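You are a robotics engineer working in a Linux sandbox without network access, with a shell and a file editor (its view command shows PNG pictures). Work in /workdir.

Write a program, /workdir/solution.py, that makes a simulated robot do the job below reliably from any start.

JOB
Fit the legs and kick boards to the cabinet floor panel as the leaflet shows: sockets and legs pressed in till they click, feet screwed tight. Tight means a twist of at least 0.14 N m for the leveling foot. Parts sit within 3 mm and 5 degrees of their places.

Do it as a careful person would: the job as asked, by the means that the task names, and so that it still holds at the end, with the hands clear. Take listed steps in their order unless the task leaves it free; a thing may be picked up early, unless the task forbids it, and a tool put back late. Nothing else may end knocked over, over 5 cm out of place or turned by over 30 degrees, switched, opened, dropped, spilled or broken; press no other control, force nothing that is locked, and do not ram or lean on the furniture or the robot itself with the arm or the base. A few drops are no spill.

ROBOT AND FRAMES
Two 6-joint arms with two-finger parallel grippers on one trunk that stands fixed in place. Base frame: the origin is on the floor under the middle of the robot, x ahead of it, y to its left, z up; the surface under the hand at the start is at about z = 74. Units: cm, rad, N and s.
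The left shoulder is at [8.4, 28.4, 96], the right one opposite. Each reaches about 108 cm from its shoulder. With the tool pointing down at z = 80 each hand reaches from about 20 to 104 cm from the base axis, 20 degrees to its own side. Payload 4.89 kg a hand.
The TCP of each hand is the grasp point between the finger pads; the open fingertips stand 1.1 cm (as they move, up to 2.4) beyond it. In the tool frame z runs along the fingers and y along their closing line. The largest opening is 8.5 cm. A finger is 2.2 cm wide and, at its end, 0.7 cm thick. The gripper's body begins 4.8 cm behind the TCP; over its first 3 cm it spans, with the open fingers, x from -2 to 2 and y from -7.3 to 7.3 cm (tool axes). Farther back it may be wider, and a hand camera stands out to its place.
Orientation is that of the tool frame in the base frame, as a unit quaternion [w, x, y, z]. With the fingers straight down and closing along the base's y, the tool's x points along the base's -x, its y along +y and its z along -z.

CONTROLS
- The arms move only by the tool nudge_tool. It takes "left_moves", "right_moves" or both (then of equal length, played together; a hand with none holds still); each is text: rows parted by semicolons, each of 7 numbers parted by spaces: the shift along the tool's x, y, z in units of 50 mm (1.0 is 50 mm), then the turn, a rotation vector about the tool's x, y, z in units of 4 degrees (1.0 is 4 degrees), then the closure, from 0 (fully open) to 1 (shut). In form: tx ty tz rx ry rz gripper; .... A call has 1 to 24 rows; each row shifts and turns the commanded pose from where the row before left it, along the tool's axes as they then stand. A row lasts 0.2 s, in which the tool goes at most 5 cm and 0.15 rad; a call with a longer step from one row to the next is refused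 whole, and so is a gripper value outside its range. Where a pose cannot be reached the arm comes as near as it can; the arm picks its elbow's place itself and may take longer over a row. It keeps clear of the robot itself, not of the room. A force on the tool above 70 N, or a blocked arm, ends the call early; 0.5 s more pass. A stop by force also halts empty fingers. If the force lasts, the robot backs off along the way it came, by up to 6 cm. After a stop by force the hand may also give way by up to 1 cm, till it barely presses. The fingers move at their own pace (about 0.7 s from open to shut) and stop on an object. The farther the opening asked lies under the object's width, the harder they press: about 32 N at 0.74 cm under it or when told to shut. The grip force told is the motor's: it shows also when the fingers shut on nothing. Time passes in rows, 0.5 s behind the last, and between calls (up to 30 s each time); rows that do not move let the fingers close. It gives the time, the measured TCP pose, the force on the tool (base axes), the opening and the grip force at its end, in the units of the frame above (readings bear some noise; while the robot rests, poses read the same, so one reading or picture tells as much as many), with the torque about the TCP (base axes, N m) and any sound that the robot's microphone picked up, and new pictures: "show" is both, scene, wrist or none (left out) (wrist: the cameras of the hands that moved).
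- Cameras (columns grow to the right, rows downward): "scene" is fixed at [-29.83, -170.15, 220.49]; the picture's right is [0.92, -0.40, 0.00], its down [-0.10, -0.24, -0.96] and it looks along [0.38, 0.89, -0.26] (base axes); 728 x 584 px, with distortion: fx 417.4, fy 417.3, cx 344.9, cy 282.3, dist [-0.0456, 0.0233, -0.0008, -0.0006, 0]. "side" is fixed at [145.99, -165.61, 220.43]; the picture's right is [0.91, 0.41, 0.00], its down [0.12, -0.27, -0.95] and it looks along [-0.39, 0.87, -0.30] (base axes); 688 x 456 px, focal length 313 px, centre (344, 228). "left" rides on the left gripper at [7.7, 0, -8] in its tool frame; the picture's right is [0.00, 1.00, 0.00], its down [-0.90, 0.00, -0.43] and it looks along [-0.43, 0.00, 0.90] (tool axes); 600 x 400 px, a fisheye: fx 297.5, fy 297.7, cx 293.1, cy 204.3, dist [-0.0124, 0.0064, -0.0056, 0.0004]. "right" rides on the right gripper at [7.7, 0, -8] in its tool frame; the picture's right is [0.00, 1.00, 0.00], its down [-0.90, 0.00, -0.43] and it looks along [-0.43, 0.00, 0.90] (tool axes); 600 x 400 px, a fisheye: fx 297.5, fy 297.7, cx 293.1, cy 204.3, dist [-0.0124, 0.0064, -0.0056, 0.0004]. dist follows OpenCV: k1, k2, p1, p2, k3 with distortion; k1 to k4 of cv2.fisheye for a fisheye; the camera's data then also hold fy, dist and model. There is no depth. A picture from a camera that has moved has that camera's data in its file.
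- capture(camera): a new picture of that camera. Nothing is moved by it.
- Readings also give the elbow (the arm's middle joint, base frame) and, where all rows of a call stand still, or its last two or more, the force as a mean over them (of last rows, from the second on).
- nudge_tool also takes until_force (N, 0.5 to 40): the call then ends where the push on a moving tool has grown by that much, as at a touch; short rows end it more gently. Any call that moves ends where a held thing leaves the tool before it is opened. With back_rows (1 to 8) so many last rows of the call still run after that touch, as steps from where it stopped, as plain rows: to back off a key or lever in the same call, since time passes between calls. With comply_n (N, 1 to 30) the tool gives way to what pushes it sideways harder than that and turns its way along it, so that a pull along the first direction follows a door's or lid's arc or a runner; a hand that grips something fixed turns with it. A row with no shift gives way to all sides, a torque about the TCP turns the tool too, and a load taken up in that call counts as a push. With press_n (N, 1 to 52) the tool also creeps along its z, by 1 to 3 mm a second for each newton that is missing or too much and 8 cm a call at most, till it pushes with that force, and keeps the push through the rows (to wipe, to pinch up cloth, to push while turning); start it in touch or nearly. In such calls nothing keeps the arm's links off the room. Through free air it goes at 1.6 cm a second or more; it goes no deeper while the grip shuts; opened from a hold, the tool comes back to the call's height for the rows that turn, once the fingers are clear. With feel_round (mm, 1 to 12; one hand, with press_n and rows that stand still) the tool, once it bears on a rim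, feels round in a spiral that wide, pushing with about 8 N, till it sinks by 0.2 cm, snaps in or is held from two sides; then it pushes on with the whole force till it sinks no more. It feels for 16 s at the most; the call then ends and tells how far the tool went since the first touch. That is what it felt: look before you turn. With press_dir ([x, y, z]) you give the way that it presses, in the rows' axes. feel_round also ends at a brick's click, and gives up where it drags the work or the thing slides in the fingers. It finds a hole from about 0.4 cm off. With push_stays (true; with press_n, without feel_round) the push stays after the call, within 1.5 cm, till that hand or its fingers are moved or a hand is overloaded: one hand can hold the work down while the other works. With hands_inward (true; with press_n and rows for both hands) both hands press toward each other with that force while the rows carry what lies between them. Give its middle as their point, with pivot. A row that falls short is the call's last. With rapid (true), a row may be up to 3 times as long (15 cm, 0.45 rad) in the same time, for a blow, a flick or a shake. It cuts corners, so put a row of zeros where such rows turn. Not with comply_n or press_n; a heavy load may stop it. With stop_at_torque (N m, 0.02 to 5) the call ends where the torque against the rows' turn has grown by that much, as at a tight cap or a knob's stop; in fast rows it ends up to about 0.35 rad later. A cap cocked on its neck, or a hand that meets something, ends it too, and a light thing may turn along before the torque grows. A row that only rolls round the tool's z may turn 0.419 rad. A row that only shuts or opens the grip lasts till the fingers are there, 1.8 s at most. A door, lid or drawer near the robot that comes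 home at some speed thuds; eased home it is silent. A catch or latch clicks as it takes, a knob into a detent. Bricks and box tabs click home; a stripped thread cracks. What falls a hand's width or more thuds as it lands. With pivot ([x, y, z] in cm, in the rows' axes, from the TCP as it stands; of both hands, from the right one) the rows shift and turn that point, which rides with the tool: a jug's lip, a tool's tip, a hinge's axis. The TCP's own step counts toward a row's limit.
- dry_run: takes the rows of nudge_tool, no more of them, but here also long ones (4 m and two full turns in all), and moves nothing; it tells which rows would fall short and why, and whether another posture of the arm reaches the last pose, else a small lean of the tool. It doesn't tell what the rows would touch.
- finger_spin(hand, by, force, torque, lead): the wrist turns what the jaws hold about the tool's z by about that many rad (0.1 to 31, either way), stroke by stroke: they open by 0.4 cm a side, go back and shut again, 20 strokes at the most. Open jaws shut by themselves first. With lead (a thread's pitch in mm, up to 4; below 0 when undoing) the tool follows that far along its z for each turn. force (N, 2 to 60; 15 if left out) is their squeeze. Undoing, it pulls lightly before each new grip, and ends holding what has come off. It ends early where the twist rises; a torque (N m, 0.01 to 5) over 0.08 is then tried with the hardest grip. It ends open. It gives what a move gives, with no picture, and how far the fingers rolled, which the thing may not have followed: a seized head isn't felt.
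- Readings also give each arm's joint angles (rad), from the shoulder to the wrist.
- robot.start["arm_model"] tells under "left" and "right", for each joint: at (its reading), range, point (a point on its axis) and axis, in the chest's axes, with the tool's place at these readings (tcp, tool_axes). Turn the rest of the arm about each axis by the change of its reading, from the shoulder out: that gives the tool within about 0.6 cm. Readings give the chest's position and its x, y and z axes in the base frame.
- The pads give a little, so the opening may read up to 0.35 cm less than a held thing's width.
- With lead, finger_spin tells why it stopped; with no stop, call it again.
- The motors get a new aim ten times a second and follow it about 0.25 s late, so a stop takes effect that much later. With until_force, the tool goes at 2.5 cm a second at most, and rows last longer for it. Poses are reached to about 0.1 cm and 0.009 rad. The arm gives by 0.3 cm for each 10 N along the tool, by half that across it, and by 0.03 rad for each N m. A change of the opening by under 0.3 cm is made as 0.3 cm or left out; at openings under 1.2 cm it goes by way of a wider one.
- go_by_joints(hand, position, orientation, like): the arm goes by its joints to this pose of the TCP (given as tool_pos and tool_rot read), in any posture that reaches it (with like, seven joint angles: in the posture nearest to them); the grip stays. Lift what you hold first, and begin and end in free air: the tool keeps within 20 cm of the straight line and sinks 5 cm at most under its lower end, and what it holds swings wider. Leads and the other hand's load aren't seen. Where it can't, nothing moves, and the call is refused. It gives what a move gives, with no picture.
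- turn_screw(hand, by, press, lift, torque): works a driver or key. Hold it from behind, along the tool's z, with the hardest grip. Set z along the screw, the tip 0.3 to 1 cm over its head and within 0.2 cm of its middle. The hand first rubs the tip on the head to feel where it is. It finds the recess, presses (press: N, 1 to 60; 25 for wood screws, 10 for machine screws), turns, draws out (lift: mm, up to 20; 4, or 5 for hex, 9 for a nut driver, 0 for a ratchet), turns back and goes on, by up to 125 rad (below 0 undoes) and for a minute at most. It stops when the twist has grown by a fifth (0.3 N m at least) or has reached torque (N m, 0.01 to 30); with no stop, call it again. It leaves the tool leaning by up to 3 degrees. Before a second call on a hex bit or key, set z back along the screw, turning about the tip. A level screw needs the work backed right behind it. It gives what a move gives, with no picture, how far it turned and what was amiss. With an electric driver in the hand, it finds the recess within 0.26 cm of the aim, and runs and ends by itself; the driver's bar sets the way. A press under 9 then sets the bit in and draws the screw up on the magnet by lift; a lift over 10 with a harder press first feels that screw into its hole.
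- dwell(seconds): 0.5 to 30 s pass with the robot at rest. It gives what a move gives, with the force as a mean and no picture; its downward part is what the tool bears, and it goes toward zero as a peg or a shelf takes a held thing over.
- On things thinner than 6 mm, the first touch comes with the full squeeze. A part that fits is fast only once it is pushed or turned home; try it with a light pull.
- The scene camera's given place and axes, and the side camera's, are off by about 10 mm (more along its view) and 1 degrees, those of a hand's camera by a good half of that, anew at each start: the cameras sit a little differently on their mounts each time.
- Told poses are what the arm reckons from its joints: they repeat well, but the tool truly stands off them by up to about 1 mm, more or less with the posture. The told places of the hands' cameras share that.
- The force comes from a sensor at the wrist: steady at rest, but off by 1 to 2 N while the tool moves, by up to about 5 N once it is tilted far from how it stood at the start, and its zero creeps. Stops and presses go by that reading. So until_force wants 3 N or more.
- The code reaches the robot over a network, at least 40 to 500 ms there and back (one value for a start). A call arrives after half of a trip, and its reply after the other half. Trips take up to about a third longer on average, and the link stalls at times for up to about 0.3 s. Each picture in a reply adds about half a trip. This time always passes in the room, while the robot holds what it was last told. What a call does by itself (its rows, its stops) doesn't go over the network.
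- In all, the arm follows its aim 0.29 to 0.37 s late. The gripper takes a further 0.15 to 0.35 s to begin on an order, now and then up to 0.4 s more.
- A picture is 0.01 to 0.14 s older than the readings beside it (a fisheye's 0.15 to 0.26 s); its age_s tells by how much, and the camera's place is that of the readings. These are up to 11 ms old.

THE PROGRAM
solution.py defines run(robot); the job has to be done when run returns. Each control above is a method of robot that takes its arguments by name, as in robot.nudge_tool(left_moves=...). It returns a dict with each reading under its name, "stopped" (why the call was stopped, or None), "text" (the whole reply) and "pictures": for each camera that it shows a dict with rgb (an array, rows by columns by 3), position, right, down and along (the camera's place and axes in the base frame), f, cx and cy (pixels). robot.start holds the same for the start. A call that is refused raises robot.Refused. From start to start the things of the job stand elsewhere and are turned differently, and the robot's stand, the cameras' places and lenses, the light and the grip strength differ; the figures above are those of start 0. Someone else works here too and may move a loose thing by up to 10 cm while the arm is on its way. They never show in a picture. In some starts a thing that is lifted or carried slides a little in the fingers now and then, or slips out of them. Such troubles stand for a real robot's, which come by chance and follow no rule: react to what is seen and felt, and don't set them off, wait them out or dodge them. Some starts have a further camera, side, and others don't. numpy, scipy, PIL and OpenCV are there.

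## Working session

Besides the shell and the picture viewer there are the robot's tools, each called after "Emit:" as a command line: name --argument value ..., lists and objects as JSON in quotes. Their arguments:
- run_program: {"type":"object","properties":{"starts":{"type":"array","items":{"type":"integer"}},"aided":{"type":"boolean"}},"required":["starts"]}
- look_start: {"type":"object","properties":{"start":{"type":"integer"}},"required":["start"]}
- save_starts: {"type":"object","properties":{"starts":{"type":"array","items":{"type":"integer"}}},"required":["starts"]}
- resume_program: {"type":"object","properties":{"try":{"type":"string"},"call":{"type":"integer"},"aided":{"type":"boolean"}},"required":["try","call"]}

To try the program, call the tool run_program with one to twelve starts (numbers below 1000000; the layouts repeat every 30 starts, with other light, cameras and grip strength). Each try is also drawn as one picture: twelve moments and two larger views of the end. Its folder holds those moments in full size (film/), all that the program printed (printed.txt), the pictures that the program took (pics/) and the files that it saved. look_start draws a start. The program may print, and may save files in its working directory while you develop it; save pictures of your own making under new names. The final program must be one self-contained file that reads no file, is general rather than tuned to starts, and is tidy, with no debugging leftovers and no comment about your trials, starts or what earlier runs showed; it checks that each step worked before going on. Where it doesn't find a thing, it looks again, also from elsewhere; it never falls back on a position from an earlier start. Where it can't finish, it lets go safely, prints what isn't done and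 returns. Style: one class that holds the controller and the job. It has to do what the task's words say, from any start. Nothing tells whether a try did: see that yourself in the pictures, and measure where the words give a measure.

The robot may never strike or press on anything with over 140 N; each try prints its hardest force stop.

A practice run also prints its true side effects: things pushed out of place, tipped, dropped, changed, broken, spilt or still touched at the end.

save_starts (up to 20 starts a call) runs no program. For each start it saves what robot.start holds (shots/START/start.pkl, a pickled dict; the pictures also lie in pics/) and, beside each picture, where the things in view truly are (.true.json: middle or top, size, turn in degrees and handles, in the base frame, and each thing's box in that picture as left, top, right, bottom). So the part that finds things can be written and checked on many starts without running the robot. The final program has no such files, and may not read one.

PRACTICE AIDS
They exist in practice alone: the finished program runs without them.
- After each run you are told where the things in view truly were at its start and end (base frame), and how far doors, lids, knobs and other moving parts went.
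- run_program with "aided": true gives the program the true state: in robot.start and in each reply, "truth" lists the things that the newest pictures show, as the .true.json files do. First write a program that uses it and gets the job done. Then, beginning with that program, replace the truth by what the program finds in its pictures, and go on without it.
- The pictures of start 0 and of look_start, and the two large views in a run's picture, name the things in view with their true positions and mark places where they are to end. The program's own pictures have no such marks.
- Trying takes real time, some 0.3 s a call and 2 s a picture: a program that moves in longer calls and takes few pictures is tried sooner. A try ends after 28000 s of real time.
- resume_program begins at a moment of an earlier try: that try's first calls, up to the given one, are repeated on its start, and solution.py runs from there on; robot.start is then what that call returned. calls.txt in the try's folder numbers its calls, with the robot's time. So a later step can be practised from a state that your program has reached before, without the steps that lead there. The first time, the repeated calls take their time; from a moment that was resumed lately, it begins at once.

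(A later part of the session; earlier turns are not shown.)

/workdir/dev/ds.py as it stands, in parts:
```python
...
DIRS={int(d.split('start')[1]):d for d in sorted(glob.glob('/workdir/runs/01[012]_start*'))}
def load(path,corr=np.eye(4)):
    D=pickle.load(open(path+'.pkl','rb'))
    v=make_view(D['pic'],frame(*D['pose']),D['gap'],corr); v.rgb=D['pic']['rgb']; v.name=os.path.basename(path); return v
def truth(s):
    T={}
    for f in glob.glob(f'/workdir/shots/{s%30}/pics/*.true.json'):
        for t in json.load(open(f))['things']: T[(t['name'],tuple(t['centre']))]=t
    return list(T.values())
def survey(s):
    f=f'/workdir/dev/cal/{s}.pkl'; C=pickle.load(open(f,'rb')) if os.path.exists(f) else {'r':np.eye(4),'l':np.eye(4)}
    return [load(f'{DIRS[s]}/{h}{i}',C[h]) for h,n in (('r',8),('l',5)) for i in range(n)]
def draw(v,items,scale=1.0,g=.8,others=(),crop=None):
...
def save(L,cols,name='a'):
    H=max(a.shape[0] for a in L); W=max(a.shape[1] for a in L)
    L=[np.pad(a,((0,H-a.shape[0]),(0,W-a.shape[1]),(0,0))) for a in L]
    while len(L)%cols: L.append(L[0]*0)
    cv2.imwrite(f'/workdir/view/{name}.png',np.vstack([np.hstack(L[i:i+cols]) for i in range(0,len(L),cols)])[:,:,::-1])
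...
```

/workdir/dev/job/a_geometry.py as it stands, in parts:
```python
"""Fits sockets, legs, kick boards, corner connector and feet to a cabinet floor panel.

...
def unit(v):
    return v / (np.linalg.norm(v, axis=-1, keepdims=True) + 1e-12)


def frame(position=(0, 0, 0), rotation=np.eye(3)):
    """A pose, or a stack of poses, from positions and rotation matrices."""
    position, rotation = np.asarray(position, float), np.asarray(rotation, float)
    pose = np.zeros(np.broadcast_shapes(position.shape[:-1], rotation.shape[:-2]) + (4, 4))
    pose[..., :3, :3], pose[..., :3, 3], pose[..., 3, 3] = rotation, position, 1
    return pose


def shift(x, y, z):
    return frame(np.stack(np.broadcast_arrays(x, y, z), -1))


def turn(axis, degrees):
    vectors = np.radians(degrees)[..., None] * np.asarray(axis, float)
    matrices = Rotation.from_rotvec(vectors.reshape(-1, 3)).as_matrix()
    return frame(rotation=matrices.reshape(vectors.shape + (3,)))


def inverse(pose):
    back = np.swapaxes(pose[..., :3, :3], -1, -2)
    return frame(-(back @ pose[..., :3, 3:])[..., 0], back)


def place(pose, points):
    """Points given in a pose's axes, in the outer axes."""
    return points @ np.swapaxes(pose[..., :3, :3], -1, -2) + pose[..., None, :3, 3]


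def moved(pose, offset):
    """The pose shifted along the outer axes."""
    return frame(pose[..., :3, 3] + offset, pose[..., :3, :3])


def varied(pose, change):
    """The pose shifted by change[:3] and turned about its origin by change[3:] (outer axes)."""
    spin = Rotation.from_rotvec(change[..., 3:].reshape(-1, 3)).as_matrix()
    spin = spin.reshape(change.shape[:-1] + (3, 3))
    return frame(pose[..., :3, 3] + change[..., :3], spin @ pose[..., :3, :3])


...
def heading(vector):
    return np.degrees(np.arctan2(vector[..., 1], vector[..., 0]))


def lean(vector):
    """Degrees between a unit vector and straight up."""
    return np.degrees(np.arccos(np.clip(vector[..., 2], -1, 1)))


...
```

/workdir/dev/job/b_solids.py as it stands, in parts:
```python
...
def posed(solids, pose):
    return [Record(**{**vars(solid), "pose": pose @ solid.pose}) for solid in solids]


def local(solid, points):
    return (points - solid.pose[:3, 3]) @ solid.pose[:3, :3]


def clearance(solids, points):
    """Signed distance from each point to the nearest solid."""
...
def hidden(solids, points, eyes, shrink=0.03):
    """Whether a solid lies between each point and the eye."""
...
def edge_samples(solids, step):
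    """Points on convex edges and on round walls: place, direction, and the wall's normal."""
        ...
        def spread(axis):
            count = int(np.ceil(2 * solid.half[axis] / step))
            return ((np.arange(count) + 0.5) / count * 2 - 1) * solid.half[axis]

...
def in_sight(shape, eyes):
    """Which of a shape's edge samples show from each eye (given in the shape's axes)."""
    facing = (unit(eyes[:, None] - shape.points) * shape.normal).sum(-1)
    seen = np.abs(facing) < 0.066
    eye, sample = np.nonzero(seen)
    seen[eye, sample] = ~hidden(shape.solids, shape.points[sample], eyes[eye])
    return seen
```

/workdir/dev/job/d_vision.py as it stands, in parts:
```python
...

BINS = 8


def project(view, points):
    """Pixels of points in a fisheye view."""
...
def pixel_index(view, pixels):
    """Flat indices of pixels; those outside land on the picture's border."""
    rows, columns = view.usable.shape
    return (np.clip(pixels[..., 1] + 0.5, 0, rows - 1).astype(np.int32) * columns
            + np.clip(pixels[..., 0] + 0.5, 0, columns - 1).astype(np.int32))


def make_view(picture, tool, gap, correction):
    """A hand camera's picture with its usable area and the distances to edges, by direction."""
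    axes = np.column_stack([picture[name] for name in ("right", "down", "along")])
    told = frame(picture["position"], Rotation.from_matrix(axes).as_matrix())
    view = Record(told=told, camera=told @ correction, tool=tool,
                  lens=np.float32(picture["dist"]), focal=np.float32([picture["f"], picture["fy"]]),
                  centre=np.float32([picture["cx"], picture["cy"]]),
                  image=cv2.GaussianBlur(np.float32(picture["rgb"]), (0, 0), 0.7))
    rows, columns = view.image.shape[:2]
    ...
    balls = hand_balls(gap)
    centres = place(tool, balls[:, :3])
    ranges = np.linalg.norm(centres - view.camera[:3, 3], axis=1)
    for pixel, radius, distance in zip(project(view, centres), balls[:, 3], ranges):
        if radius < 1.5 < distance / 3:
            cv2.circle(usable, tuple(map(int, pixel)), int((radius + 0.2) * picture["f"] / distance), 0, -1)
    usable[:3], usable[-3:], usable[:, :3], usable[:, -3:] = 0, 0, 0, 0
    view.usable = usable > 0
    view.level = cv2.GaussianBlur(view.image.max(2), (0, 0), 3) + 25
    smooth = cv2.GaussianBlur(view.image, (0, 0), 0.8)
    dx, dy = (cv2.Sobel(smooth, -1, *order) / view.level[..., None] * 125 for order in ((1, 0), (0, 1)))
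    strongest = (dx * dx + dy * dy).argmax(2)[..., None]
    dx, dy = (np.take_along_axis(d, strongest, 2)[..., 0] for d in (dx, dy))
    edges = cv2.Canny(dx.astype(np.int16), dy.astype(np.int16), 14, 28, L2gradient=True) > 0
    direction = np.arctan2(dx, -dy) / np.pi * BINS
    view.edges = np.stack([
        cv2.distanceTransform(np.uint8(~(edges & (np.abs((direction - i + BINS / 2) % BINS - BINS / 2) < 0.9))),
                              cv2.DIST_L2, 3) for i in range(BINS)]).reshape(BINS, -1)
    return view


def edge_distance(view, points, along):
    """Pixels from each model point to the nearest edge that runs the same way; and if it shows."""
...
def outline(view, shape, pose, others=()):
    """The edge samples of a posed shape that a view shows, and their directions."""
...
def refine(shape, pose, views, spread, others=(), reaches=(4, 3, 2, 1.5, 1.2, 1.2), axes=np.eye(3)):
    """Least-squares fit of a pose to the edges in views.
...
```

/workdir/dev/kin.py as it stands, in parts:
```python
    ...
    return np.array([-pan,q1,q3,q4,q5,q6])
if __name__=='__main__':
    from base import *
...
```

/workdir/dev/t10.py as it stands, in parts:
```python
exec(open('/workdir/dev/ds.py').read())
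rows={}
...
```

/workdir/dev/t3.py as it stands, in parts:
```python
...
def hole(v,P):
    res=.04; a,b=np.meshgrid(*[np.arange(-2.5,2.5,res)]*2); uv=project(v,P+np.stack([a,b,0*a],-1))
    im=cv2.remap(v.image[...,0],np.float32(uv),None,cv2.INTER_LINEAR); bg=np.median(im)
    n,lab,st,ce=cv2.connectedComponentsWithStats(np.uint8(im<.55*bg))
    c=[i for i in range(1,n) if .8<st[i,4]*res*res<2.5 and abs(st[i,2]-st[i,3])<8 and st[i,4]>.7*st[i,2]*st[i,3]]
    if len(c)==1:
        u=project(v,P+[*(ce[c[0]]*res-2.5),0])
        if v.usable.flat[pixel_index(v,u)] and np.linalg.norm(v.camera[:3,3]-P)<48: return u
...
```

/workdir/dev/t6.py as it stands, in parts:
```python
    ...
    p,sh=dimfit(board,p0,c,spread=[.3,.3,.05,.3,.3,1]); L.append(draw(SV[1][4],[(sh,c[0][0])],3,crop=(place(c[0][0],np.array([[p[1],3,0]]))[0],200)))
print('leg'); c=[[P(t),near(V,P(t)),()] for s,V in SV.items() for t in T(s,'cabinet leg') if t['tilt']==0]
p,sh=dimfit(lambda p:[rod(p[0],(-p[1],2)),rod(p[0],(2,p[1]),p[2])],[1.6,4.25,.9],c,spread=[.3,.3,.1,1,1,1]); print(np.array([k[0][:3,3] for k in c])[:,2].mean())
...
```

```bash
cd /workdir && cat > dev/job/c_parts.py <<'E'


# ---------------------------------------------------------------------------------- parts

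TABLE = 74.0

# Ranges of log colour relative to the panel's wood: green, red less green, blue less green.
WOOD = ((-0.9, -0.04, -0.35), (0.4, 0.22, 0.08))
BLUE = ((-1.3, -1.2, 0.5), (0.0, -0.35, 1.3))
GREEN = ((-1.9, -0.35, -0.55), (0.3, -0.11, 0.3))
BLACK = ((-5.0, -0.3, -0.2), (-1.75, 0.3, 0.6))
GREY = ((-1.5, -0.1, 0.02), (0.1, 0.08, 0.36))
METAL = ((-1.9, -0.15, -0.25), (0.5, 0.2, 0.45))
PAPER = ((-0.4, -0.14, 0.1), (0.5, 0.02, 0.42))

CELLS = np.array(list(product(range(-5, 6), repeat=3)), float)


def make_shape(name, solids, paint, spots, rests, step=0.3, marks=(), **more):
    """A solid model with its edges, its colour at some inner spots, and the ways it can rest.

    A rest is a turn, with which it lies on its lowest point, or a pose above the ground.
    """
    shape = Record(name=name, solids=solids, paints=[(paint, np.array(spots, float)), *marks], **more)
    shape.points, shape.along, shape.normal = edge_samples(solids, step)
    shape.size = np.linalg.norm(shape.points, axis=1).max()
    shape.round = all(solid.round for solid in solids)
    shape.rests = [rest if rest[2, 3] else moved(rest, -place(rest, shape.points)[:, 2].min() * Z)
                   for rest in rests]
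    shell = np.abs(np.linalg.norm(CELLS, axis=1) - 5) < 0.9
    shape.sights = np.zeros((len(CELLS), 64), int)
    shape.sights[shell] = [np.resize(np.flatnonzero(seen), 64)
                           for seen in in_sight(shape, 30 * unit(CELLS[shell]))]
    return shape


def tipped(*degrees):
    return [turn(Y, float(angle)) for angle in degrees]


def board_shape(name, length, ring_places, ring_heights, tipping):
    solids = [box((-length / 2, length / 2), (-0.6, 0.6), (-4.08, 4.08))]
    for x in ring_places:
        solids += [rod(2.05, ring_heights, 1.66, (x, 3.8)), box((x - 1.1, x + 1.1), (0.6, 2), ring_heights)]
    rings = np.array([(x, 3.8, ring_heights[0]) for x in ring_places])
    return make_shape(name, solids, GREEN, [(x, 0, z) for x in (0, -10, 10) for z in (0, 3)],
                      [turn(X, angle) for angle in (0.0, tipping, 90.0)], 0.4, rings=rings)


HOLES = np.array([(-8.5, -9.5, 0.9), (-8.5, 9.5, 0.9), (8.5, -9.5, 0.9), (8.5, 9.5, 0.9)])
PANEL = make_shape(
    "panel", [box((-14, 14), (-15, 15), (-0.9, 0.9)), box((-9.67, -7.33), (-4.97, 4.97), (0.9, 0.92))]
    + [rod(0.7, (0.9, 0.92), at=hole[:2]) for hole in HOLES],
    WOOD, [(x, y, 0.9) for x in (0, -12, 12) for y in (-6, 13, -13)], tipped(0), 0.5,
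    marks=[(BLUE, np.array([(-8.5, y, 0.9) for y in (-3.8, 0, 3.8)]))])
TRAY = make_shape("tray", [box((-14.5, 14.5), (-12.5, 12.5), (-1.2, 1.2))], WOOD,
                  [(x, y, 1.2) for x in (5, -5, 13.5, -13.5) for y in (4.2, -4.2)], tipped(0), 0.8)
RACK = make_shape(
    "rack", [box((-15.5, 15.5), (-13, 13), (-0.6, 0.6))]
    + [box((x - 1.2, x + 1.2), (y - 0.4, y + 0.4), (0.6, 3.1))
       for x in (-3.5, 3.5) for y in (-1.1, -3.3, -9.9, -12.1)],
    WOOD, [(x, y, 0.6) for x in (0, -14, 14) for y in (3, 11.5, -7)], tipped(0), 0.8)
LEAFLET = make_shape("leaflet", [box((-12, 30), (-21, 21), (-0.2, 0))], PAPER,
                     [(x, y, 0) for x in (0, -10.5, 8) for y in (5, -19, 19)], tipped(-62), 1.0)
SOCKET = make_shape(
    "socket", [rod(2.7, (-0.7, -0.4)), rod(2.05, (-0.4, 1.78), 1.65), rod(0.62, (-1.9, -0.7))],
    BLACK, [(0, 0, 0.3), (1.3, 0, 0.3), (-1.3, 0, 0.3), (0, 1.3, 0.3), (0, -1.3, 0.3)],
    [shift(0, 0, 0.7), *tipped(31, 106, 180)], 0.25)
LEG = make_shape("leg", [rod(1.58, (-4.22, 2)), rod(1.58, (2, 4.22), 0.9)],
                 GREY, [(0, 0, 0), (0, 0, 2), (0, 0, -2.5)], tipped(0, 90, 180))
FOOT = make_shape(
    "foot", [rod(2.41, (0.4, 1.65)), rod(2.25, (1.65, 1.85)), rod(0.75, (-1.9, 0.4))],
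    BLACK, [(0, 0, 1), (1.5, 0, 1), (-1.5, 0, 1), (0, 1.5, 1), (0, -1.5, 1)],
    [shift(0, 0, 0.1), *tipped(0, 54, 90, 180)], 0.25)
FRONT_BOARD = board_shape("front board", 26.85, (-8.165, 10.835), (-1.15, -0.23), -30.0)
SIDE_BOARD = board_shape("side board", 24.85, (-9.86, 7.14), (0.76, 1.65), -43.0)
CONNECTOR = make_shape(
    "connector", [box((-0.95, 0.95), (-0.95, 0.95), (-4.08, 4.08))]
    + [box(*sides[::order], (-4.08, 4.08)) for order in (1, -1)
       for sides in (((0.95, 2.15), (0.66, 0.95)), ((0.95, 2.15), (-0.95, -0.66)))],
    METAL, [(0, 0, 0), (0, 0, 2.8), (0, 0, -2.8)],
    tipped(0) + [turn(Y, tilt) @ turn(Z, roll) for tilt, roll in
                 [(90.0, 0.0), (90.0, 180.0), (90.0, -45.0), *product([52.0], [0.0, 90.0, 180.0, 270.0])]])
E
python3 - <<'E'
import re
p='/workdir/dev/job/d_vision.py'; s=open(p).read()
s=s.replace("def make_view(picture, tool, gap, correction):","def make_view(picture, tool, gap, correction, wood):")
s=s.replace("""    view.level = cv2.GaussianBlur(view.image.max(2), (0, 0), 3) + 25
""","""    tone = np.log((view.image + 4) / np.float32(wood + 4)).reshape(-1, 3)
    view.tone = np.c_[tone[:, 1], tone[:, 0] - tone[:, 1], tone[:, 2] - tone[:, 1]]
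    view.level = cv2.GaussianBlur(view.image.max(2), (0, 0), 3) + LEVEL
""")
s=s.replace("14, 28, L2","CANNY, 2 * CANNY, L2").replace("BINS = 8\n","BINS = 8\nLEVEL, CANNY = 40, 22\n")
open(p,'w').write(s)
p='/workdir/dev/ds.py'; s=open(p).read()
s=s.replace("def load(path,corr=np.eye(4)):","def load(path,corr=np.eye(4),wood=np.array([220,193,137.])):").replace("D['gap'],corr)","D['gap'],corr,wood)")
s=s.replace("load(f'{DIRS[s]}/{h}{i}',C[h])","load(f'{DIRS[s]}/{h}{i}',C[h],C.get('wood'+h,np.array([220,193,137.])))")
open(p,'w').write(s)
E
cat > dev/job/e_search.py <<'E'


# --------------------------------------------------------------------------------- search

def view_weight(view, shape, centres, others):
    """How much a view counts for things at these places: less from afar, little if covered."""
    eye = view.camera[:3, 3]
    distance = np.linalg.norm(centres - eye, axis=-1)
    weight = np.clip(1.6 - distance / (35 + shape.size), 0, 1)
    if shape.size < 6:
        weight = weight * (distance < 50) * ~hidden(others, centres + Z * 0.5, eye, shrink=0.1)
    return weight, distance


def colour_fit(shape, poses, views, weights, spots=None):
    """How well each pose's colours agree with the views, from 0 to 1."""
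    fit = 1
    for (low, high), points in shape.paints[:spots]:
        points, total, count = place(poses, points[:spots]), 0, 0.15
        for view, (weight, _) in zip(views, weights):
            index = pixel_index(view, project(view, points))
            tone = view.tone[index]
            excess = (tone - np.clip(tone, np.float32(low), np.float32(high))) / np.float32([0.3, 0.04, 0.1])
            usable = view.usable.flat[index]
            total = total + weight * (usable * np.exp(-(excess ** 2).sum(-1))).mean(-1)
            count = count + weight * usable.mean(-1)
        fit = fit * total / count
    return fit


def edge_fit(shape, poses, views, weights, count, slack):
    """The share of each pose's outline that lies within about slack (cm) of an edge."""
    total, seen = np.zeros(len(poses)), np.full(len(poses), 0.25)
    for view, (weight, distance) in zip(views, weights):
        for chunk in np.array_split(np.flatnonzero(weight), 1 + len(poses) * count // 60000):
            some = poses[chunk]
            eyes = ((view.camera[:3, 3] - some[:, :3, 3])[:, None] @ some[:, :3, :3])[:, 0]
            samples = shape.sights[(np.rint(5 * unit(eyes)).astype(int) + 5) @ (121, 11, 1), :count]
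            miss, usable = edge_distance(view, place(some, shape.points[samples]),
                                         shape.along[samples] @ some[:, :3, :3].swapaxes(1, 2))
            tolerance = np.maximum(1.5, slack * view.focal[0] / distance[chunk])[:, None]
            total[chunk] += weight[chunk] * (usable / (1 + (miss / tolerance) ** 2) ** 2).mean(1)
            seen[chunk] += weight[chunk] * usable.mean(1)
    return total / seen


def agreement(shape, pose, views, others=()):
    """How well a pose agrees with the views in outline and colour, from 0 to 1."""
    weights = [view_weight(view, shape, pose[None, :3, 3], others) for view in views]
    total, seen = 0, 0.1
    for view, (weight, _) in zip(views, weights):
        points, along = outline(view, shape, pose, others)
        if len(points) > 5:
            whole = in_sight(shape, place(inverse(pose), view.camera[None, :3, 3])).sum()
            share = weight[0] * len(points) / whole
            total += share * (1 / (1 + (edge_distance(view, points, along)[0] / 2) ** 2) ** 2).mean()
            seen += share
    return total / seen * min(1, 0.3 + colour_fit(shape, pose[None], views, weights)[0])


def ground(fixtures, points):
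    """The height of the table, or of the flat thing on it, under each point."""
    height = np.full(points.shape[:-1], TABLE)
    for thing in fixtures:
        slab = posed(thing.shape.solids[:1], thing.pose)[0]
        inside = (np.abs(local(slab, points)) < slab.half)[..., :2].all(-1)
        height[inside] = TABLE + 2 * slab.half[2]
    return height


def unspun(shape, pose):
    """A round thing's pose, turned about its own axis till its y axis is level."""
    if not shape.round:
        return pose
    return frame(pose[:3, 3]) @ turn(Z, heading(pose[:3, 2])) @ turn(Y, lean(pose[:3, 2]))


def settle(shape, pose, views, fixtures, others):
    """Fits a pose to the views; where it is nearly at rest on the ground, fits it so."""
    pose = unspun(shape, refine(shape, pose, views, [0.5, 0.5, 0.4, 6, 6, 8], others, (3, 2, 1.5, 1.5)))
    floor = ground(fixtures, pose[None, :3, 3])[0]
    for rest in shape.rests:
        level = np.cross(pose[:3, :3] @ rest[2, :3], Z)
        rise = floor + rest[2, 3] - pose[2, 3]
        if pose[2, :3] @ rest[2, :3] > 0.99 and abs(rise) < 0.5:
            resting = refine(shape, varied(pose, np.r_[0, 0, rise, level]), views,
                             [0.5, 0.5, 0.04, 0.2, 0.2, 8], others, (2, 1.5, 1.2))
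            if agreement(shape, resting, views, others) > 0.94 * agreement(shape, pose, views, others):
                return unspun(shape, resting)
    return pose


def best_spread(poses, scores, count, cell, each):
    """The best poses, with no more than so many in any cell of the table."""
    order = np.argsort(-scores)[:40 * count]
    taken, chosen = {}, []
    for index, key in zip(order, map(tuple, np.floor(poses[order, :2, 3] / cell))):
        taken[key] = taken.get(key, 0) + 1
        if taken[key] <= each and scores[index] > 0:
            chosen.append(index)
    return poses[chosen[:count]]


def search(shape, views, area, fixtures=(), others=(), wanted=1):
    """Likely poses of a shape within an area (low and high corner), best first, with scores."""
    def rate(poses, count, slack):
        weights = [view_weight(view, shape, poses[:, :3, 3], others) for view in views]
        return (edge_fit(shape, poses, views, weights, count, slack)
                * np.minimum(1, 0.3 + colour_fit(shape, poses, views, weights)))

    step = np.clip(shape.size / 5, 0.7, 2)
    places = np.mgrid[area[0][0]:area[1][0]:step, area[0][1]:area[1][1]:step, 0:1].reshape(3, -1).T
    places[:, 2] = ground(fixtures, places)
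    pool = []
    for rest in shape.rests:
        upright = shape.round and abs(rest[2, 2]) > 0.99
        turned = turn(Z, np.linspace(0, 360, 1 if upright else int(5 * shape.size / step), False)) @ rest
        centres = places + rest[2, 3] * Z
        weights = [view_weight(view, shape, centres, others) for view in views]
        likely = ((colour_fit(shape, frame(centres, rest[:3, :3]), views, weights, 1) > 0.3)
                  & (clearance(others, centres + 0.7 * Z) > 0.3))
        poses = moved(turned[None], places[likely, None]).reshape(-1, 4, 4)
        weights = [[np.repeat(value[likely], len(turned)) for value in pair] for pair in weights]
        scores = edge_fit(shape, poses, views, weights, 14, 0.9 * step)
        if shape.size > 6:
            scores *= colour_fit(shape, poses, views, weights)
        poses = poses[np.argsort(-scores)[:2500]]
        pool.append(best_spread(poses, rate(poses, 48, 0.7 * step), 25 + 10 * wanted, 3, 5))
    poses, random = np.concatenate(pool), np.random.default_rng(0)
    free = 1 if fixtures else 0
    for scale in (0.5, 0.35, 0.25, 0.15, 0.1):
        changes = (random.normal(size=(len(poses), 20, 6)) * scale * step
                   * [1, 1, 0.7 * free, free / shape.size, free / shape.size, 1.3 / shape.size])
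        changes[:, 0] = 0
        tried = varied(poses[:, None], changes)
        scores = rate(tried.reshape(-1, 4, 4), 48, 1.2 * scale * step).reshape(-1, 20)
        poses = best_spread(tried[np.arange(len(poses)), scores.argmax(1)], scores.max(1),
                            max(6 + 5 * wanted, int(0.6 * len(poses))), 3, 8)
    found = []
    for pose in best_spread(poses, rate(poses, 64, 0.1), 3 + 4 * wanted, 3, 3):
        pose = settle(shape, pose, views, fixtures, others)
        found.append(Record(shape=shape, pose=pose, score=agreement(shape, pose, views, others)))
    return sorted(found, key=lambda thing: -thing.score)


def solids_of(things):
    return [solid for thing in things for solid in posed(thing.shape.solids, thing.pose)]


def distinct(found, counts, least):
    """The best finds that do not stand in each other, up to so many of each shape."""
    kept = []
    for thing in sorted(found, key=lambda thing: -thing.score):
        room = clearance(solids_of(kept), place(thing.pose, thing.shape.points[:200]))
        if (thing.score > least and (room < 0.05).mean() < 0.15
                and sum(other.shape is thing.shape for other in kept) < counts[thing.shape.name]):
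            kept.append(thing)
    return kept
E
cat > dev/t11.py <<'E'
exec(open('/workdir/dev/ds.py').read())
for s in sorted(DIRS):
    V=survey(s); C=pickle.load(open(f'dev/cal/{s}.pkl','rb'))
    g=place(C['panr'],np.array([[x,y,.9] for x in (-12,-5,8,12) for y in (-12,-6,0,6,12)]))
    for h in 'rl':
        C['wood'+h]=np.median(np.concatenate([v.image.reshape(-1,3)[i[v.usable.flat[i]]] for v in V if v.name[0]==h for i in [pixel_index(v,project(v,g))]]),0)
    pickle.dump(C,open(f'dev/cal/{s}.pkl','wb'))
E
python3 dev/t11.py
cat > dev/t12.py <<'E'
exec(open('/workdir/dev/ds.py').read())
NAMES={'panel':'panel','front board':'front','side board':'side','connector':'connector','leg':'cabinet leg','socket':'socket','foot':'foot'}
def centre(f): return place(f.pose,np.array([{'front board':[0,2.62,0],'side board':[0,2.62,0],'connector':[.6,.6,0]}.get(f.shape.name,[0,0,0.])]))[0]
def report(s,kept,found):
    TT=truth(s); out=[]
    for f in kept:
        if f.shape.name not in NAMES: out.append(f'{f.shape.name}:{f.score:.2f}'); continue
        t=min([t for t in TT if NAMES[f.shape.name] in t['name']],key=lambda t:np.linalg.norm(centre(f)-t['centre'])); d=np.linalg.norm(centre(f)-t['centre']); a=lean(f.pose[:3,2])
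        a=min(abs(a-t['tilt']),abs(180-a-t['tilt'])) if f.shape in (LEG,CONNECTOR) and t['tilt']>20 or f.shape is CONNECTOR else abs(a-t['tilt'])
        out.append(f"{f.shape.name[:2]}:{f.score:.2f}"+(f"[{d:.2f},{a:.0f}{'!!' if d>.5 or a>8 else ''}]" if d>.22 or a>3 else ''))
    fal={}
    for f in found:
        if f.shape.name in NAMES and min(np.linalg.norm(centre(f)-t['centre']) for t in TT if NAMES[f.shape.name] in t['name'])>1.5: fal[f.shape.name[:2]]=max(fal.get(f.shape.name[:2],0),round(float(f.score),2))
    print(s,len(kept),' '.join(out),'FALSE',fal,flush=True)
def run(s):
    V=survey(s); R,Lv=V[:8],V[8:]; tm=[time.time()]; tick=lambda:tm.append(time.time())
    pan=search(PANEL,R[:4],((60,-35),(100,20)))[0]; c=pan.pose[:2,3]; tick()
    tray=search(TRAY,Lv,(c+(-20,20),c+(20,48)))[0]; rack=search(RACK,R,(c+(-20,-48),c+(20,-20)))[0]; leaf=search(LEAFLET,V,(c+(18,-25),c+(45,25)))[0]; tick()
    fix=[pan,tray,rack]; kept=fix+[leaf]; A=(c+(-30,-62),c+(32,-8)); B=(c+(-30,8),c+(25,50)); allf=[]
    for shapes,W,ar,n in (((FRONT_BOARD,SIDE_BOARD),R,A,1),((LEG,CONNECTOR),R,A,4),((SOCKET,FOOT),Lv,B,4)):
        found=[]
        for sh in shapes: found+=search(sh,W,ar,fix,solids_of([k for k in kept if k.shape in (LEAFLET,FRONT_BOARD,SIDE_BOARD)])+[posed(k.shape.solids[:1],k.pose)[0] for k in fix],1 if sh is CONNECTOR else n); tick()
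        kept+=distinct(found,{'front board':1,'side board':1,'leg':4,'connector':1,'socket':4,'foot':4},.2); allf+=found
    report(s,kept,allf)
    if len(sys.argv)==2: print(np.diff(tm)); save([draw(V[i],[(k.shape,k.pose) for k in kept],1.3,others=solids_of(kept)) for i in (4,5,6,11)],2)
    return kept
if __name__=='__main__':
    for s in map(int,sys.argv[1:]): run(s)
E
time python3 dev/t12.py 18
```

```text
18 18 pa:0.87 tray:0.86 rack:0.39 leaflet:0.76 fr:0.73 si:0.67 le:0.78 le:0.78 le:0.74 le:0.72 co:0.64[0.71,0!!] fo:0.76 fo:0.74 so:0.72 so:0.72 fo:0.71 so:0.69 so:0.50[0.07,5] FALSE {'fr': 0.57, 'si': 0.38, 'co': 0.59, 'so': 0.37, 'fo': 0.48}
[ 0.91  4.32  3.    2.89  3.28 11.88  2.49  2.35]
real	0m35.232s
user	0m36.605s
sys	0m0.306s
```

View /workdir/view/a.png

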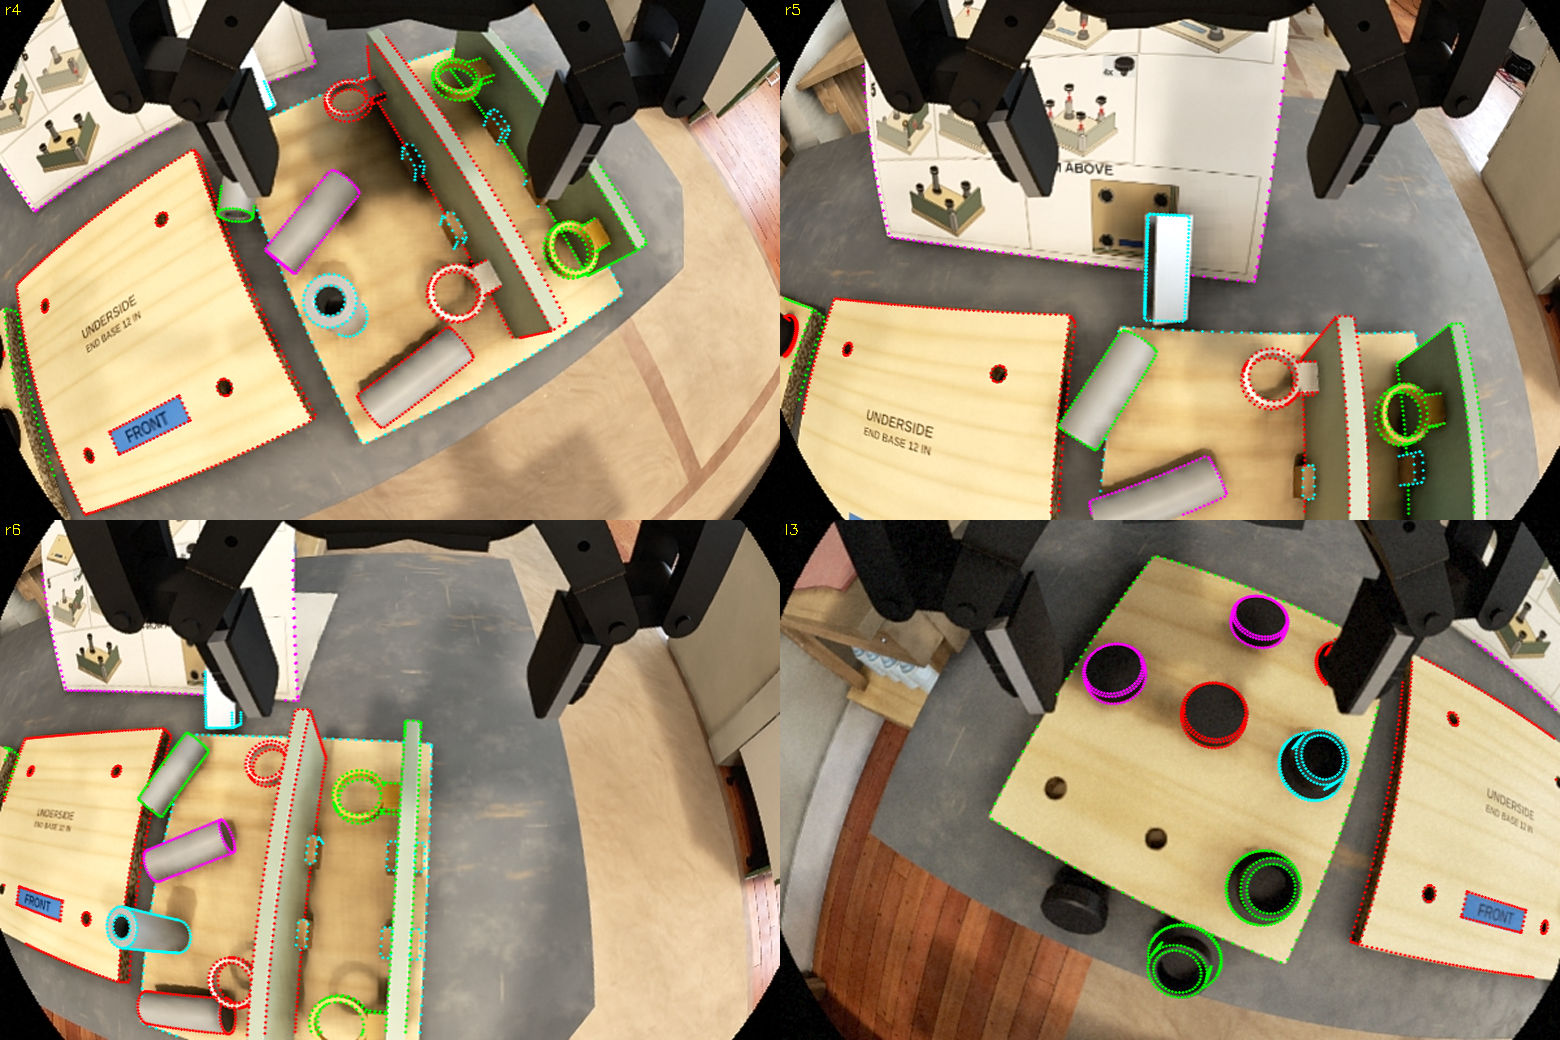

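```bash
cd /workdir && export OMP_NUM_THREADS=1 OPENBLAS_NUM_THREADS=1; (python3 dev/t12.py 1 2 3 5 6 7 9 > /tmp/a.txt 2>&1 & python3 dev/t12.py 10 11 12 13 15 17 > /tmp/b.txt 2>&1; wait); cat /tmp/a.txt /tmp/b.txt
```

```text
1 18 pa:0.85 tray:0.81 rack:0.47 leaflet:0.78 si:0.63 fr:0.55 le:0.79[0.07,180!!] le:0.73 le:0.72[0.07,180!!] le:0.61[0.08,180!!] co:0.61 fo:0.75 fo:0.75 fo:0.74 so:0.72 so:0.71 so:0.70 so:0.66 FALSE {'fr': 0.33, 'si': 0.33, 'co': 0.61, 'so': 0.28, 'fo': 0.54}
2 19 pa:0.80 tray:0.82 rack:0.46 leaflet:0.78 si:0.64 fr:0.59 le:0.65 le:0.65 le:0.65 le:0.61 co:0.59 fo:0.74 so:0.73 so:0.70 so:0.70 fo:0.70 fo:0.70 fo:0.65[0.21,12!!] so:0.57 FALSE {'fr': 0.43, 'si': 0.41, 'le': 0.5, 'co': 0.52, 'so': 0.38}
3 19 pa:0.87 tray:0.81 rack:0.43 leaflet:0.77 fr:0.69 si:0.64 le:0.74 co:0.70[41.24,38!!] le:0.59 le:0.54[15.56,64!!] le:0.46[0.12,180!!] fo:0.79 fo:0.78 fo:0.77 fo:0.72 so:0.72 so:0.71 so:0.70 so:0.62 FALSE {'fr': 0.56, 'si': 0.45, 'le': 0.54, 'co': 0.7, 'fo': 0.58}
5 19 pa:0.83 tray:0.84 rack:0.34 leaflet:0.81 si:0.64 fr:0.38[0.58,6!!] le:0.68 le:0.67 co:0.66[42.50,51!!] le:0.65 le:0.61 fo:0.75 fo:0.73 so:0.71 fo:0.71 so:0.70 so:0.69 so:0.69 fo:0.62 FALSE {'fr': 0.46, 'si': 0.42, 'co': 0.66, 'fo': 0.56}
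6 19 pa:0.85 tray:0.80 rack:0.41 leaflet:0.80 fr:0.71 si:0.64 le:0.75[0.10,180!!] le:0.74 le:0.69 le:0.64 co:0.60[36.44,47!!] fo:0.77 fo:0.77 fo:0.76 fo:0.75 so:0.74 so:0.71 so:0.70 so:0.61 FALSE {'fr': 0.54, 'si': 0.47, 'le': 0.45, 'co': 0.6, 'fo': 0.59}
7 19 pa:0.81 tray:0.82 rack:0.36 leaflet:0.74 fr:0.65 si:0.61 le:0.69 le:0.66 le:0.64 le:0.64 co:0.59[40.13,48!!] fo:0.71 fo:0.70 fo:0.70[0.20,9!!] fo:0.69 so:0.67 so:0.66 so:0.64 so:0.64 FALSE {'fr': 0.49, 'si': 0.37, 'co': 0.59}
9 19 pa:0.87 tray:0.85 rack:0.57 leaflet:0.84 si:0.79 fr:0.57 le:0.73 le:0.72[0.05,180!!] co:0.69 le:0.51[0.06,180!!] le:0.44[0.58,172!!] fo:0.75 so:0.71 fo:0.69 so:0.69 so:0.69 fo:0.67 fo:0.66[0.23,11!!] so:0.63 FALSE {'fr': 0.64, 'si': 0.49, 'le': 0.44, 'co': 0.52, 'fo': 0.59}
10 19 pa:0.84 tray:0.86 rack:0.39 leaflet:0.79 si:0.65 fr:0.62 le:0.70 le:0.69 le:0.69[0.12,180!!] co:0.68 le:0.67 fo:0.75 so:0.74 so:0.73 so:0.73 fo:0.72 so:0.71 fo:0.71 fo:0.69 FALSE {'fr': 0.5, 'si': 0.41, 'co': 0.53}
11 19 pa:0.87 tray:0.83 rack:0.32 leaflet:0.78 fr:0.65 si:0.63 le:0.74 le:0.73 le:0.72 le:0.68 co:0.66[24.74,88!!] so:0.72 fo:0.72 fo:0.71 fo:0.69 so:0.68 fo:0.67 so:0.66 so:0.65 FALSE {'fr': 0.42, 'si': 0.39, 'co': 0.66, 'fo': 0.52}
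12 19 pa:0.85 tray:0.84 rack:0.33 leaflet:0.77 fr:0.69 si:0.62 le:0.75 le:0.74 le:0.72 le:0.71 co:0.70 fo:0.78 so:0.74 fo:0.74 so:0.74 fo:0.73 so:0.72 fo:0.72 so:0.71 FALSE {'fr': 0.54, 'si': 0.43, 'co': 0.5}
13 18 pa:0.88 tray:0.86 rack:0.47 leaflet:0.80 si:0.65 fr:0.56 le:0.75[0.04,180!!] le:0.72 le:0.71 le:0.69 co:0.66 fo:0.76 fo:0.73 so:0.73 so:0.73 fo:0.72 so:0.72 fo:0.72 FALSE {'fr': 0.47, 'si': 0.35, 'co': 0.56, 'so': 0.39, 'fo': 0.5}
15 19 pa:0.83 tray:0.87 rack:0.38 leaflet:0.81 si:0.65 fr:0.49[5.21,0!!] le:0.80 le:0.78 le:0.73 le:0.71 co:0.59 fo:0.76 fo:0.76 so:0.76 fo:0.74 so:0.73 so:0.73 so:0.72 fo:0.70[0.48,16!!] FALSE {'fr': 0.49, 'si': 0.35, 'co': 0.54}
17 19 pa:0.84 tray:0.82 rack:0.44 leaflet:0.79 si:0.69 fr:0.65 le:0.75[0.22,0] le:0.74[0.22,0] le:0.71[0.24,0] le:0.68 co:0.64 fo:0.78 fo:0.78 fo:0.77 so:0.76 fo:0.75 so:0.74 so:0.72 so:0.62 FALSE {'fr': 0.5, 'si': 0.38, 'le': 0.49, 'co': 0.5, 'so': 0.41, 'fo': 0.59}
```

```bash
cd /workdir && python3 - <<'E'
p='/workdir/dev/job/b_solids.py'; s=open(p).read()
s=s.replace("count = int(np.ceil(2 * solid.half[axis] / step))","count = int(np.ceil(2 * solid.half[axis] ** 0.6 / step))")
open(p,'w').write(s)
p='/workdir/dev/job/c_parts.py'; s=open(p).read()
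s=s.replace("def board_shape(name, length, ring_places, ring_heights, tipping):","def board_shape(name, length, ring_places, ring_heights, ring_paint, tipping):")
s=s.replace("""    return make_shape(name, solids, GREEN, [(x, 0, z) for x in (0, -10, 10) for z in (0, 3)],
                      [turn(X, angle) for angle in (0.0, tipping, 90.0)], 0.4, rings=rings)""","""    return make_shape(name, solids, GREEN, [(x, 0, z) for x in (0, -10, 10) for z in (0, 3)],
                      [turn(X, angle) for angle in (0.0, tipping, 90.0)], rings=rings)""")
s=s.replace("(-1.15, -0.23), -30.0)","(-1.15, -0.23), PAPER, -30.0)").replace("(0.76, 1.65), -43.0)","(0.76, 1.65), PAPER, -43.0)")
s=s.replace("tipped(0), 0.5,","tipped(0), 0.25,").replace("tipped(0), 0.8)","tipped(0), 0.3)").replace("tipped(-62), 1.0)","tipped(-62), 0.3)")
s=s.replace("ring_paint, tipping","tipping").replace(", PAPER, -",", -")
open(p,'w').write(s)
p='/workdir/dev/job/e_search.py'; s=open(p).read()
s=s.replace("total, seen = 0, 0.1\n","total, seen = 0, 0.2\n").replace("np.full(len(poses), 0.25)","np.full(len(poses), 0.3)")
s=s.replace("pose[2, :3] @ rest[2, :3] > 0.99 and abs(rise) < 0.5","pose[2, :3] @ rest[2, :3] > 0.95 and abs(rise) < 0.7")
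s=s.replace("step = np.clip(shape.size / 5, 0.7, 2)","step = np.clip(shape.size / 5, 0.7, 1.4)")
s+='''

def bore_evidence(leg, views, others):
    """Above zero if the views show the dark bore at the pose's top end, below if at its bottom."""
    rim = 1.25 * turn(Z, np.arange(0, 360, 45.0))[:, :3, 0]
    evidence = 0
    for view, end in product(views, (1, -1)):
        points = place(leg.pose, np.r_[0.2 * rim, rim] + end * 4.25 * Z)
        eye, index = view.camera[:3, 3], pixel_index(view, project(view, points))
        facing = end * unit(eye - points[0]) @ leg.pose[:3, 2]
        if facing > 0.3 and view.usable.flat[index].all() and hidden(others, points, eye, 0.1).sum() < 3:
            shade = np.median(view.tone[index[8:], 0]) - np.median(view.tone[index[:8], 0])
            sharpness = facing * 25 / np.linalg.norm(eye - points[0])
            evidence += end * sharpness ** 2 * np.clip((shade - 0.3) / 0.3, -1, 1)
    return evidence
'''
open(p,'w').write(s)
p='/workdir/dev/t12.py'; s=open(p).read()
s=s.replace("    report(s,kept,allf)","""    ev=[]
    for k in kept:
        if k.shape is LEG:
            e=bore_evidence(k,R,solids_of([o for o in kept if o is not k])); ev.append(abs(e))
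            if e<0: k.pose=unspun(LEG,k.pose@DOWN)
    report(s,kept,allf); print('   bore',np.array(ev),flush=True); pickle.dump([(k.shape.name,k.pose) for k in kept],open(f'dev/cal/found{s}.pkl','wb'))""")
open(p,'w').write(s)
E
cat > dev/all.sh <<'E'
export OMP_NUM_THREADS=1 OPENBLAS_NUM_THREADS=1; (python3 $1 1 2 3 5 6 7 9 > /tmp/a.txt 2>&1 & python3 $1 10 11 12 13 15 17 18 > /tmp/b.txt 2>&1; wait); cat /tmp/a.txt /tmp/b.txt
E
time bash dev/all.sh dev/t12.py
```

```text
1 18 pa:0.83 tray:0.79 rack:0.40 leaflet:0.75 si:0.59 fr:0.53 le:0.76 le:0.71 le:0.69 le:0.58 co:0.57 fo:0.72 fo:0.71 fo:0.71 so:0.69 so:0.68 so:0.68 so:0.64 FALSE {'fr': 0.31, 'si': 0.35, 'co': 0.47, 'so': 0.28, 'fo': 0.53}
   bore [1.98 2.32 0.27 2.48]
2 19 pa:0.77 tray:0.79 rack:0.38 leaflet:0.80 si:0.60 fr:0.57 le:0.63 le:0.63 le:0.62 le:0.56 co:0.53 so:0.71 fo:0.70 so:0.68 fo:0.68 so:0.68 fo:0.67 fo:0.63 so:0.54 FALSE {'fr': 0.37, 'si': 0.35, 'le': 0.5, 'co': 0.49, 'so': 0.31, 'fo': 0.51}
   bore [0.26 0.45 0.   0.  ]
3 19 pa:0.84 tray:0.78 rack:0.37 leaflet:0.75 fr:0.66 si:0.62 le:0.71 co:0.58 le:0.57 le:0.51 le:0.44 fo:0.75 fo:0.74 fo:0.73 so:0.71 fo:0.69 so:0.68 so:0.68 so:0.59 FALSE {'fr': 0.46, 'si': 0.44, 'le': 0.42, 'co': 0.48, 'fo': 0.55}
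   bore [0.3 2.3 2.5 0.3]
5 19 pa:0.80 tray:0.82 rack:0.30 leaflet:0.78 fr:0.61 si:0.61 le:0.69 le:0.64 le:0.62 co:0.57 le:0.57 fo:0.72 fo:0.70 so:0.69 so:0.68 fo:0.68 so:0.67 so:0.65 fo:0.58[0.13,4] FALSE {'fr': 0.36, 'si': 0.3, 'co': 0.44, 'fo': 0.49}
   bore [2.52 0.06 0.01 0.08]
6 19 pa:0.82 tray:0.78 rack:0.35 leaflet:0.77 fr:0.69 si:0.62 le:0.74 le:0.70 le:0.67 le:0.62 co:0.54 fo:0.74 fo:0.72 so:0.72 fo:0.72 fo:0.70 so:0.69 so:0.68 so:0.58 FALSE {'fr': 0.3, 'si': 0.46, 'le': 0.38, 'co': 0.44, 'fo': 0.57}
   bore [1.24 0.05 0.34 0.34]
7 19 pa:0.78 tray:0.79 rack:0.30 leaflet:0.72 fr:0.64 si:0.58 le:0.67 le:0.64 le:0.61 le:0.61 co:0.44[18.96,44!!] fo:0.68 fo:0.67 fo:0.67 so:0.64 fo:0.63 so:0.63 so:0.63 so:0.62 FALSE {'fr': 0.3, 'si': 0.36, 'co': 0.46}
   bore [0.38 0.02 0.   0.22]
9 19 pa:0.84 tray:0.82 rack:0.49 leaflet:0.80 si:0.76 fr:0.56 le:0.72 le:0.69 co:0.61 le:0.50 le:0.40 fo:0.70 so:0.68 fo:0.66 so:0.66 so:0.66 fo:0.64 so:0.61 fo:0.59 FALSE {'fr': 0.54, 'si': 0.4, 'le': 0.47, 'co': 0.49, 'fo': 0.57}
   bore [2.02 0.13 2.32 2.36]
10 19 pa:0.81 tray:0.84 rack:0.33 leaflet:0.77 si:0.62 fr:0.60 le:0.71 le:0.65 le:0.65 le:0.65 co:0.62 fo:0.72 so:0.72 so:0.71 so:0.70 fo:0.69 fo:0.68 so:0.67 fo:0.64 FALSE {'fr': 0.38, 'si': 0.29, 'co': 0.45, 'fo': 0.5}
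   bore [0.81 0.4  0.46 1.76]
11 18 pa:0.85 tray:0.80 rack:0.28 leaflet:0.75 fr:0.64 si:0.61 le:0.69 le:0.69 le:0.66 co:0.55 fo:0.70 so:0.70 fo:0.68 so:0.66 fo:0.65 fo:0.65 so:0.64 so:0.64 FALSE {'fr': 0.37, 'si': 0.33, 'co': 0.48, 'fo': 0.51}
   bore [0.24 0.23 0.32]
12 19 pa:0.82 tray:0.81 rack:0.30 leaflet:0.74 fr:0.68 si:0.59 le:0.74 le:0.71 le:0.69 le:0.68 co:0.53[15.08,29!!] fo:0.74 so:0.72 so:0.71 fo:0.71 fo:0.70 so:0.69 so:0.67 fo:0.66 FALSE {'fr': 0.43, 'si': 0.43, 'co': 0.53, 'fo': 0.54}
   bore [2.12 0.33 0.06 0.07]
13 18 pa:0.86 tray:0.83 rack:0.41 leaflet:0.77 si:0.61 fr:0.56 le:0.71 le:0.71 le:0.70 le:0.69 co:0.61 fo:0.72 so:0.71 so:0.70 fo:0.70 fo:0.69 so:0.69 fo:0.68 FALSE {'fr': 0.31, 'si': 0.4, 'co': 0.45, 'so': 0.35}
   bore [1.63 2.34 0.35 2.5 ]
15 19 pa:0.80 tray:0.85 rack:0.32 leaflet:0.79 si:0.63 fr:0.58 le:0.77 le:0.76 le:0.73 le:0.69 co:0.56 so:0.73 fo:0.73 fo:0.73 fo:0.72 so:0.71 so:0.70 so:0.70 fo:0.61 FALSE {'fr': 0.33, 'si': 0.36, 'co': 0.47}
   bore [3.02 2.31 0.67 0.41]
17 19 pa:0.82 tray:0.78 rack:0.39 leaflet:0.76 si:0.64 fr:0.63 le:0.72[0.23,0] le:0.71[0.22,0] le:0.69[0.24,0] le:0.66 co:0.58 fo:0.75 so:0.73 fo:0.73 fo:0.72 so:0.72 fo:0.71 so:0.69 so:0.60 FALSE {'fr': 0.38, 'si': 0.29, 'le': 0.45, 'co': 0.51, 'fo': 0.58}
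   bore [0.33 0.3  2.27 0.16]
18 19 pa:0.85 tray:0.83 rack:0.34 leaflet:0.74 fr:0.70 si:0.64 le:0.76 le:0.75 le:0.70 le:0.69 co:0.62[0.66,1!!] fo:0.71 fo:0.71 so:0.70 so:0.70 so:0.67 fo:0.67 so:0.56 fo:0.50 FALSE {'fr': 0.34, 'si': 0.43, 'co': 0.44, 'so': 0.34, 'fo': 0.49}
   bore [2.29 0.39 0.13 0.28]
real	4m34.950s
user	8m55.279s
sys	0m2.338s
```

```bash
cd /workdir && cat > dev/t13.py <<'E'
exec(open('/workdir/dev/t12.py').read().split("if __name__")[0])
SH={k.name:k for k in (PANEL,TRAY,RACK,LEAFLET,SOCKET,LEG,FOOT,FRONT_BOARD,SIDE_BOARD,CONNECTOR)}
def known(s): return [Record(shape=SH[n],pose=p) for n,p in pickle.load(open(f'dev/cal/found{s}.pkl','rb'))]
if __name__=='__main__':
  L=[]
  for s in (7,12,2):
    V=survey(s); K=known(s); fix=K[:3]; c=K[0].pose[:2,3]; oth=solids_of(K[3:6])+[posed(k.shape.solids[:1],k.pose)[0] for k in fix]
    F=search(CONNECTOR,V[:8],(c+(-30,-62),c+(32,-8)),fix,oth,2); F=distinct(F,{'connector':4},.2)
    for f in F:
        print(s,f.pose[:3,3],lean(f.pose[:3,2]).round(),round(f.score,2))
        W=sorted(V[:8],key=lambda v:-len(outline(v,f.shape,f.pose,oth)[0])*view_weight(v,f.shape,f.pose[None,:3,3],oth)[0][0])[:2]
        L+=[draw(v,[(f.shape,f.pose)],2,others=oth,crop=(f.pose[:3,3],110)) for v in W]
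    while len(L)%8: L.append(L[0]*0)
  save(L,8)
E
python3 dev/t13.py
```

```text
7 [ 89.08 -33.4   79.28] 0.0 0.51
7 [ 58.71 -25.95  76.31] 92.0 0.49
7 [ 56.84 -28.11  76.87] 101.0 0.46
7 [105.46 -23.61  77.61] 54.0 0.44
12 [104.04 -19.18  78.93] 45.0 0.55
12 [103.62 -25.42  78.94] 46.0 0.47
12 [103.29 -21.04  78.12] 49.0 0.47
2 [ 97.56 -31.06  74.94] 90.0 0.52
2 [ 66.89 -46.75  77.39] 90.0 0.49
2 [ 71.82 -30.91  76.64] 91.0 0.46
2 [ 66.69 -46.73  76.59] 90.0 0.46
```

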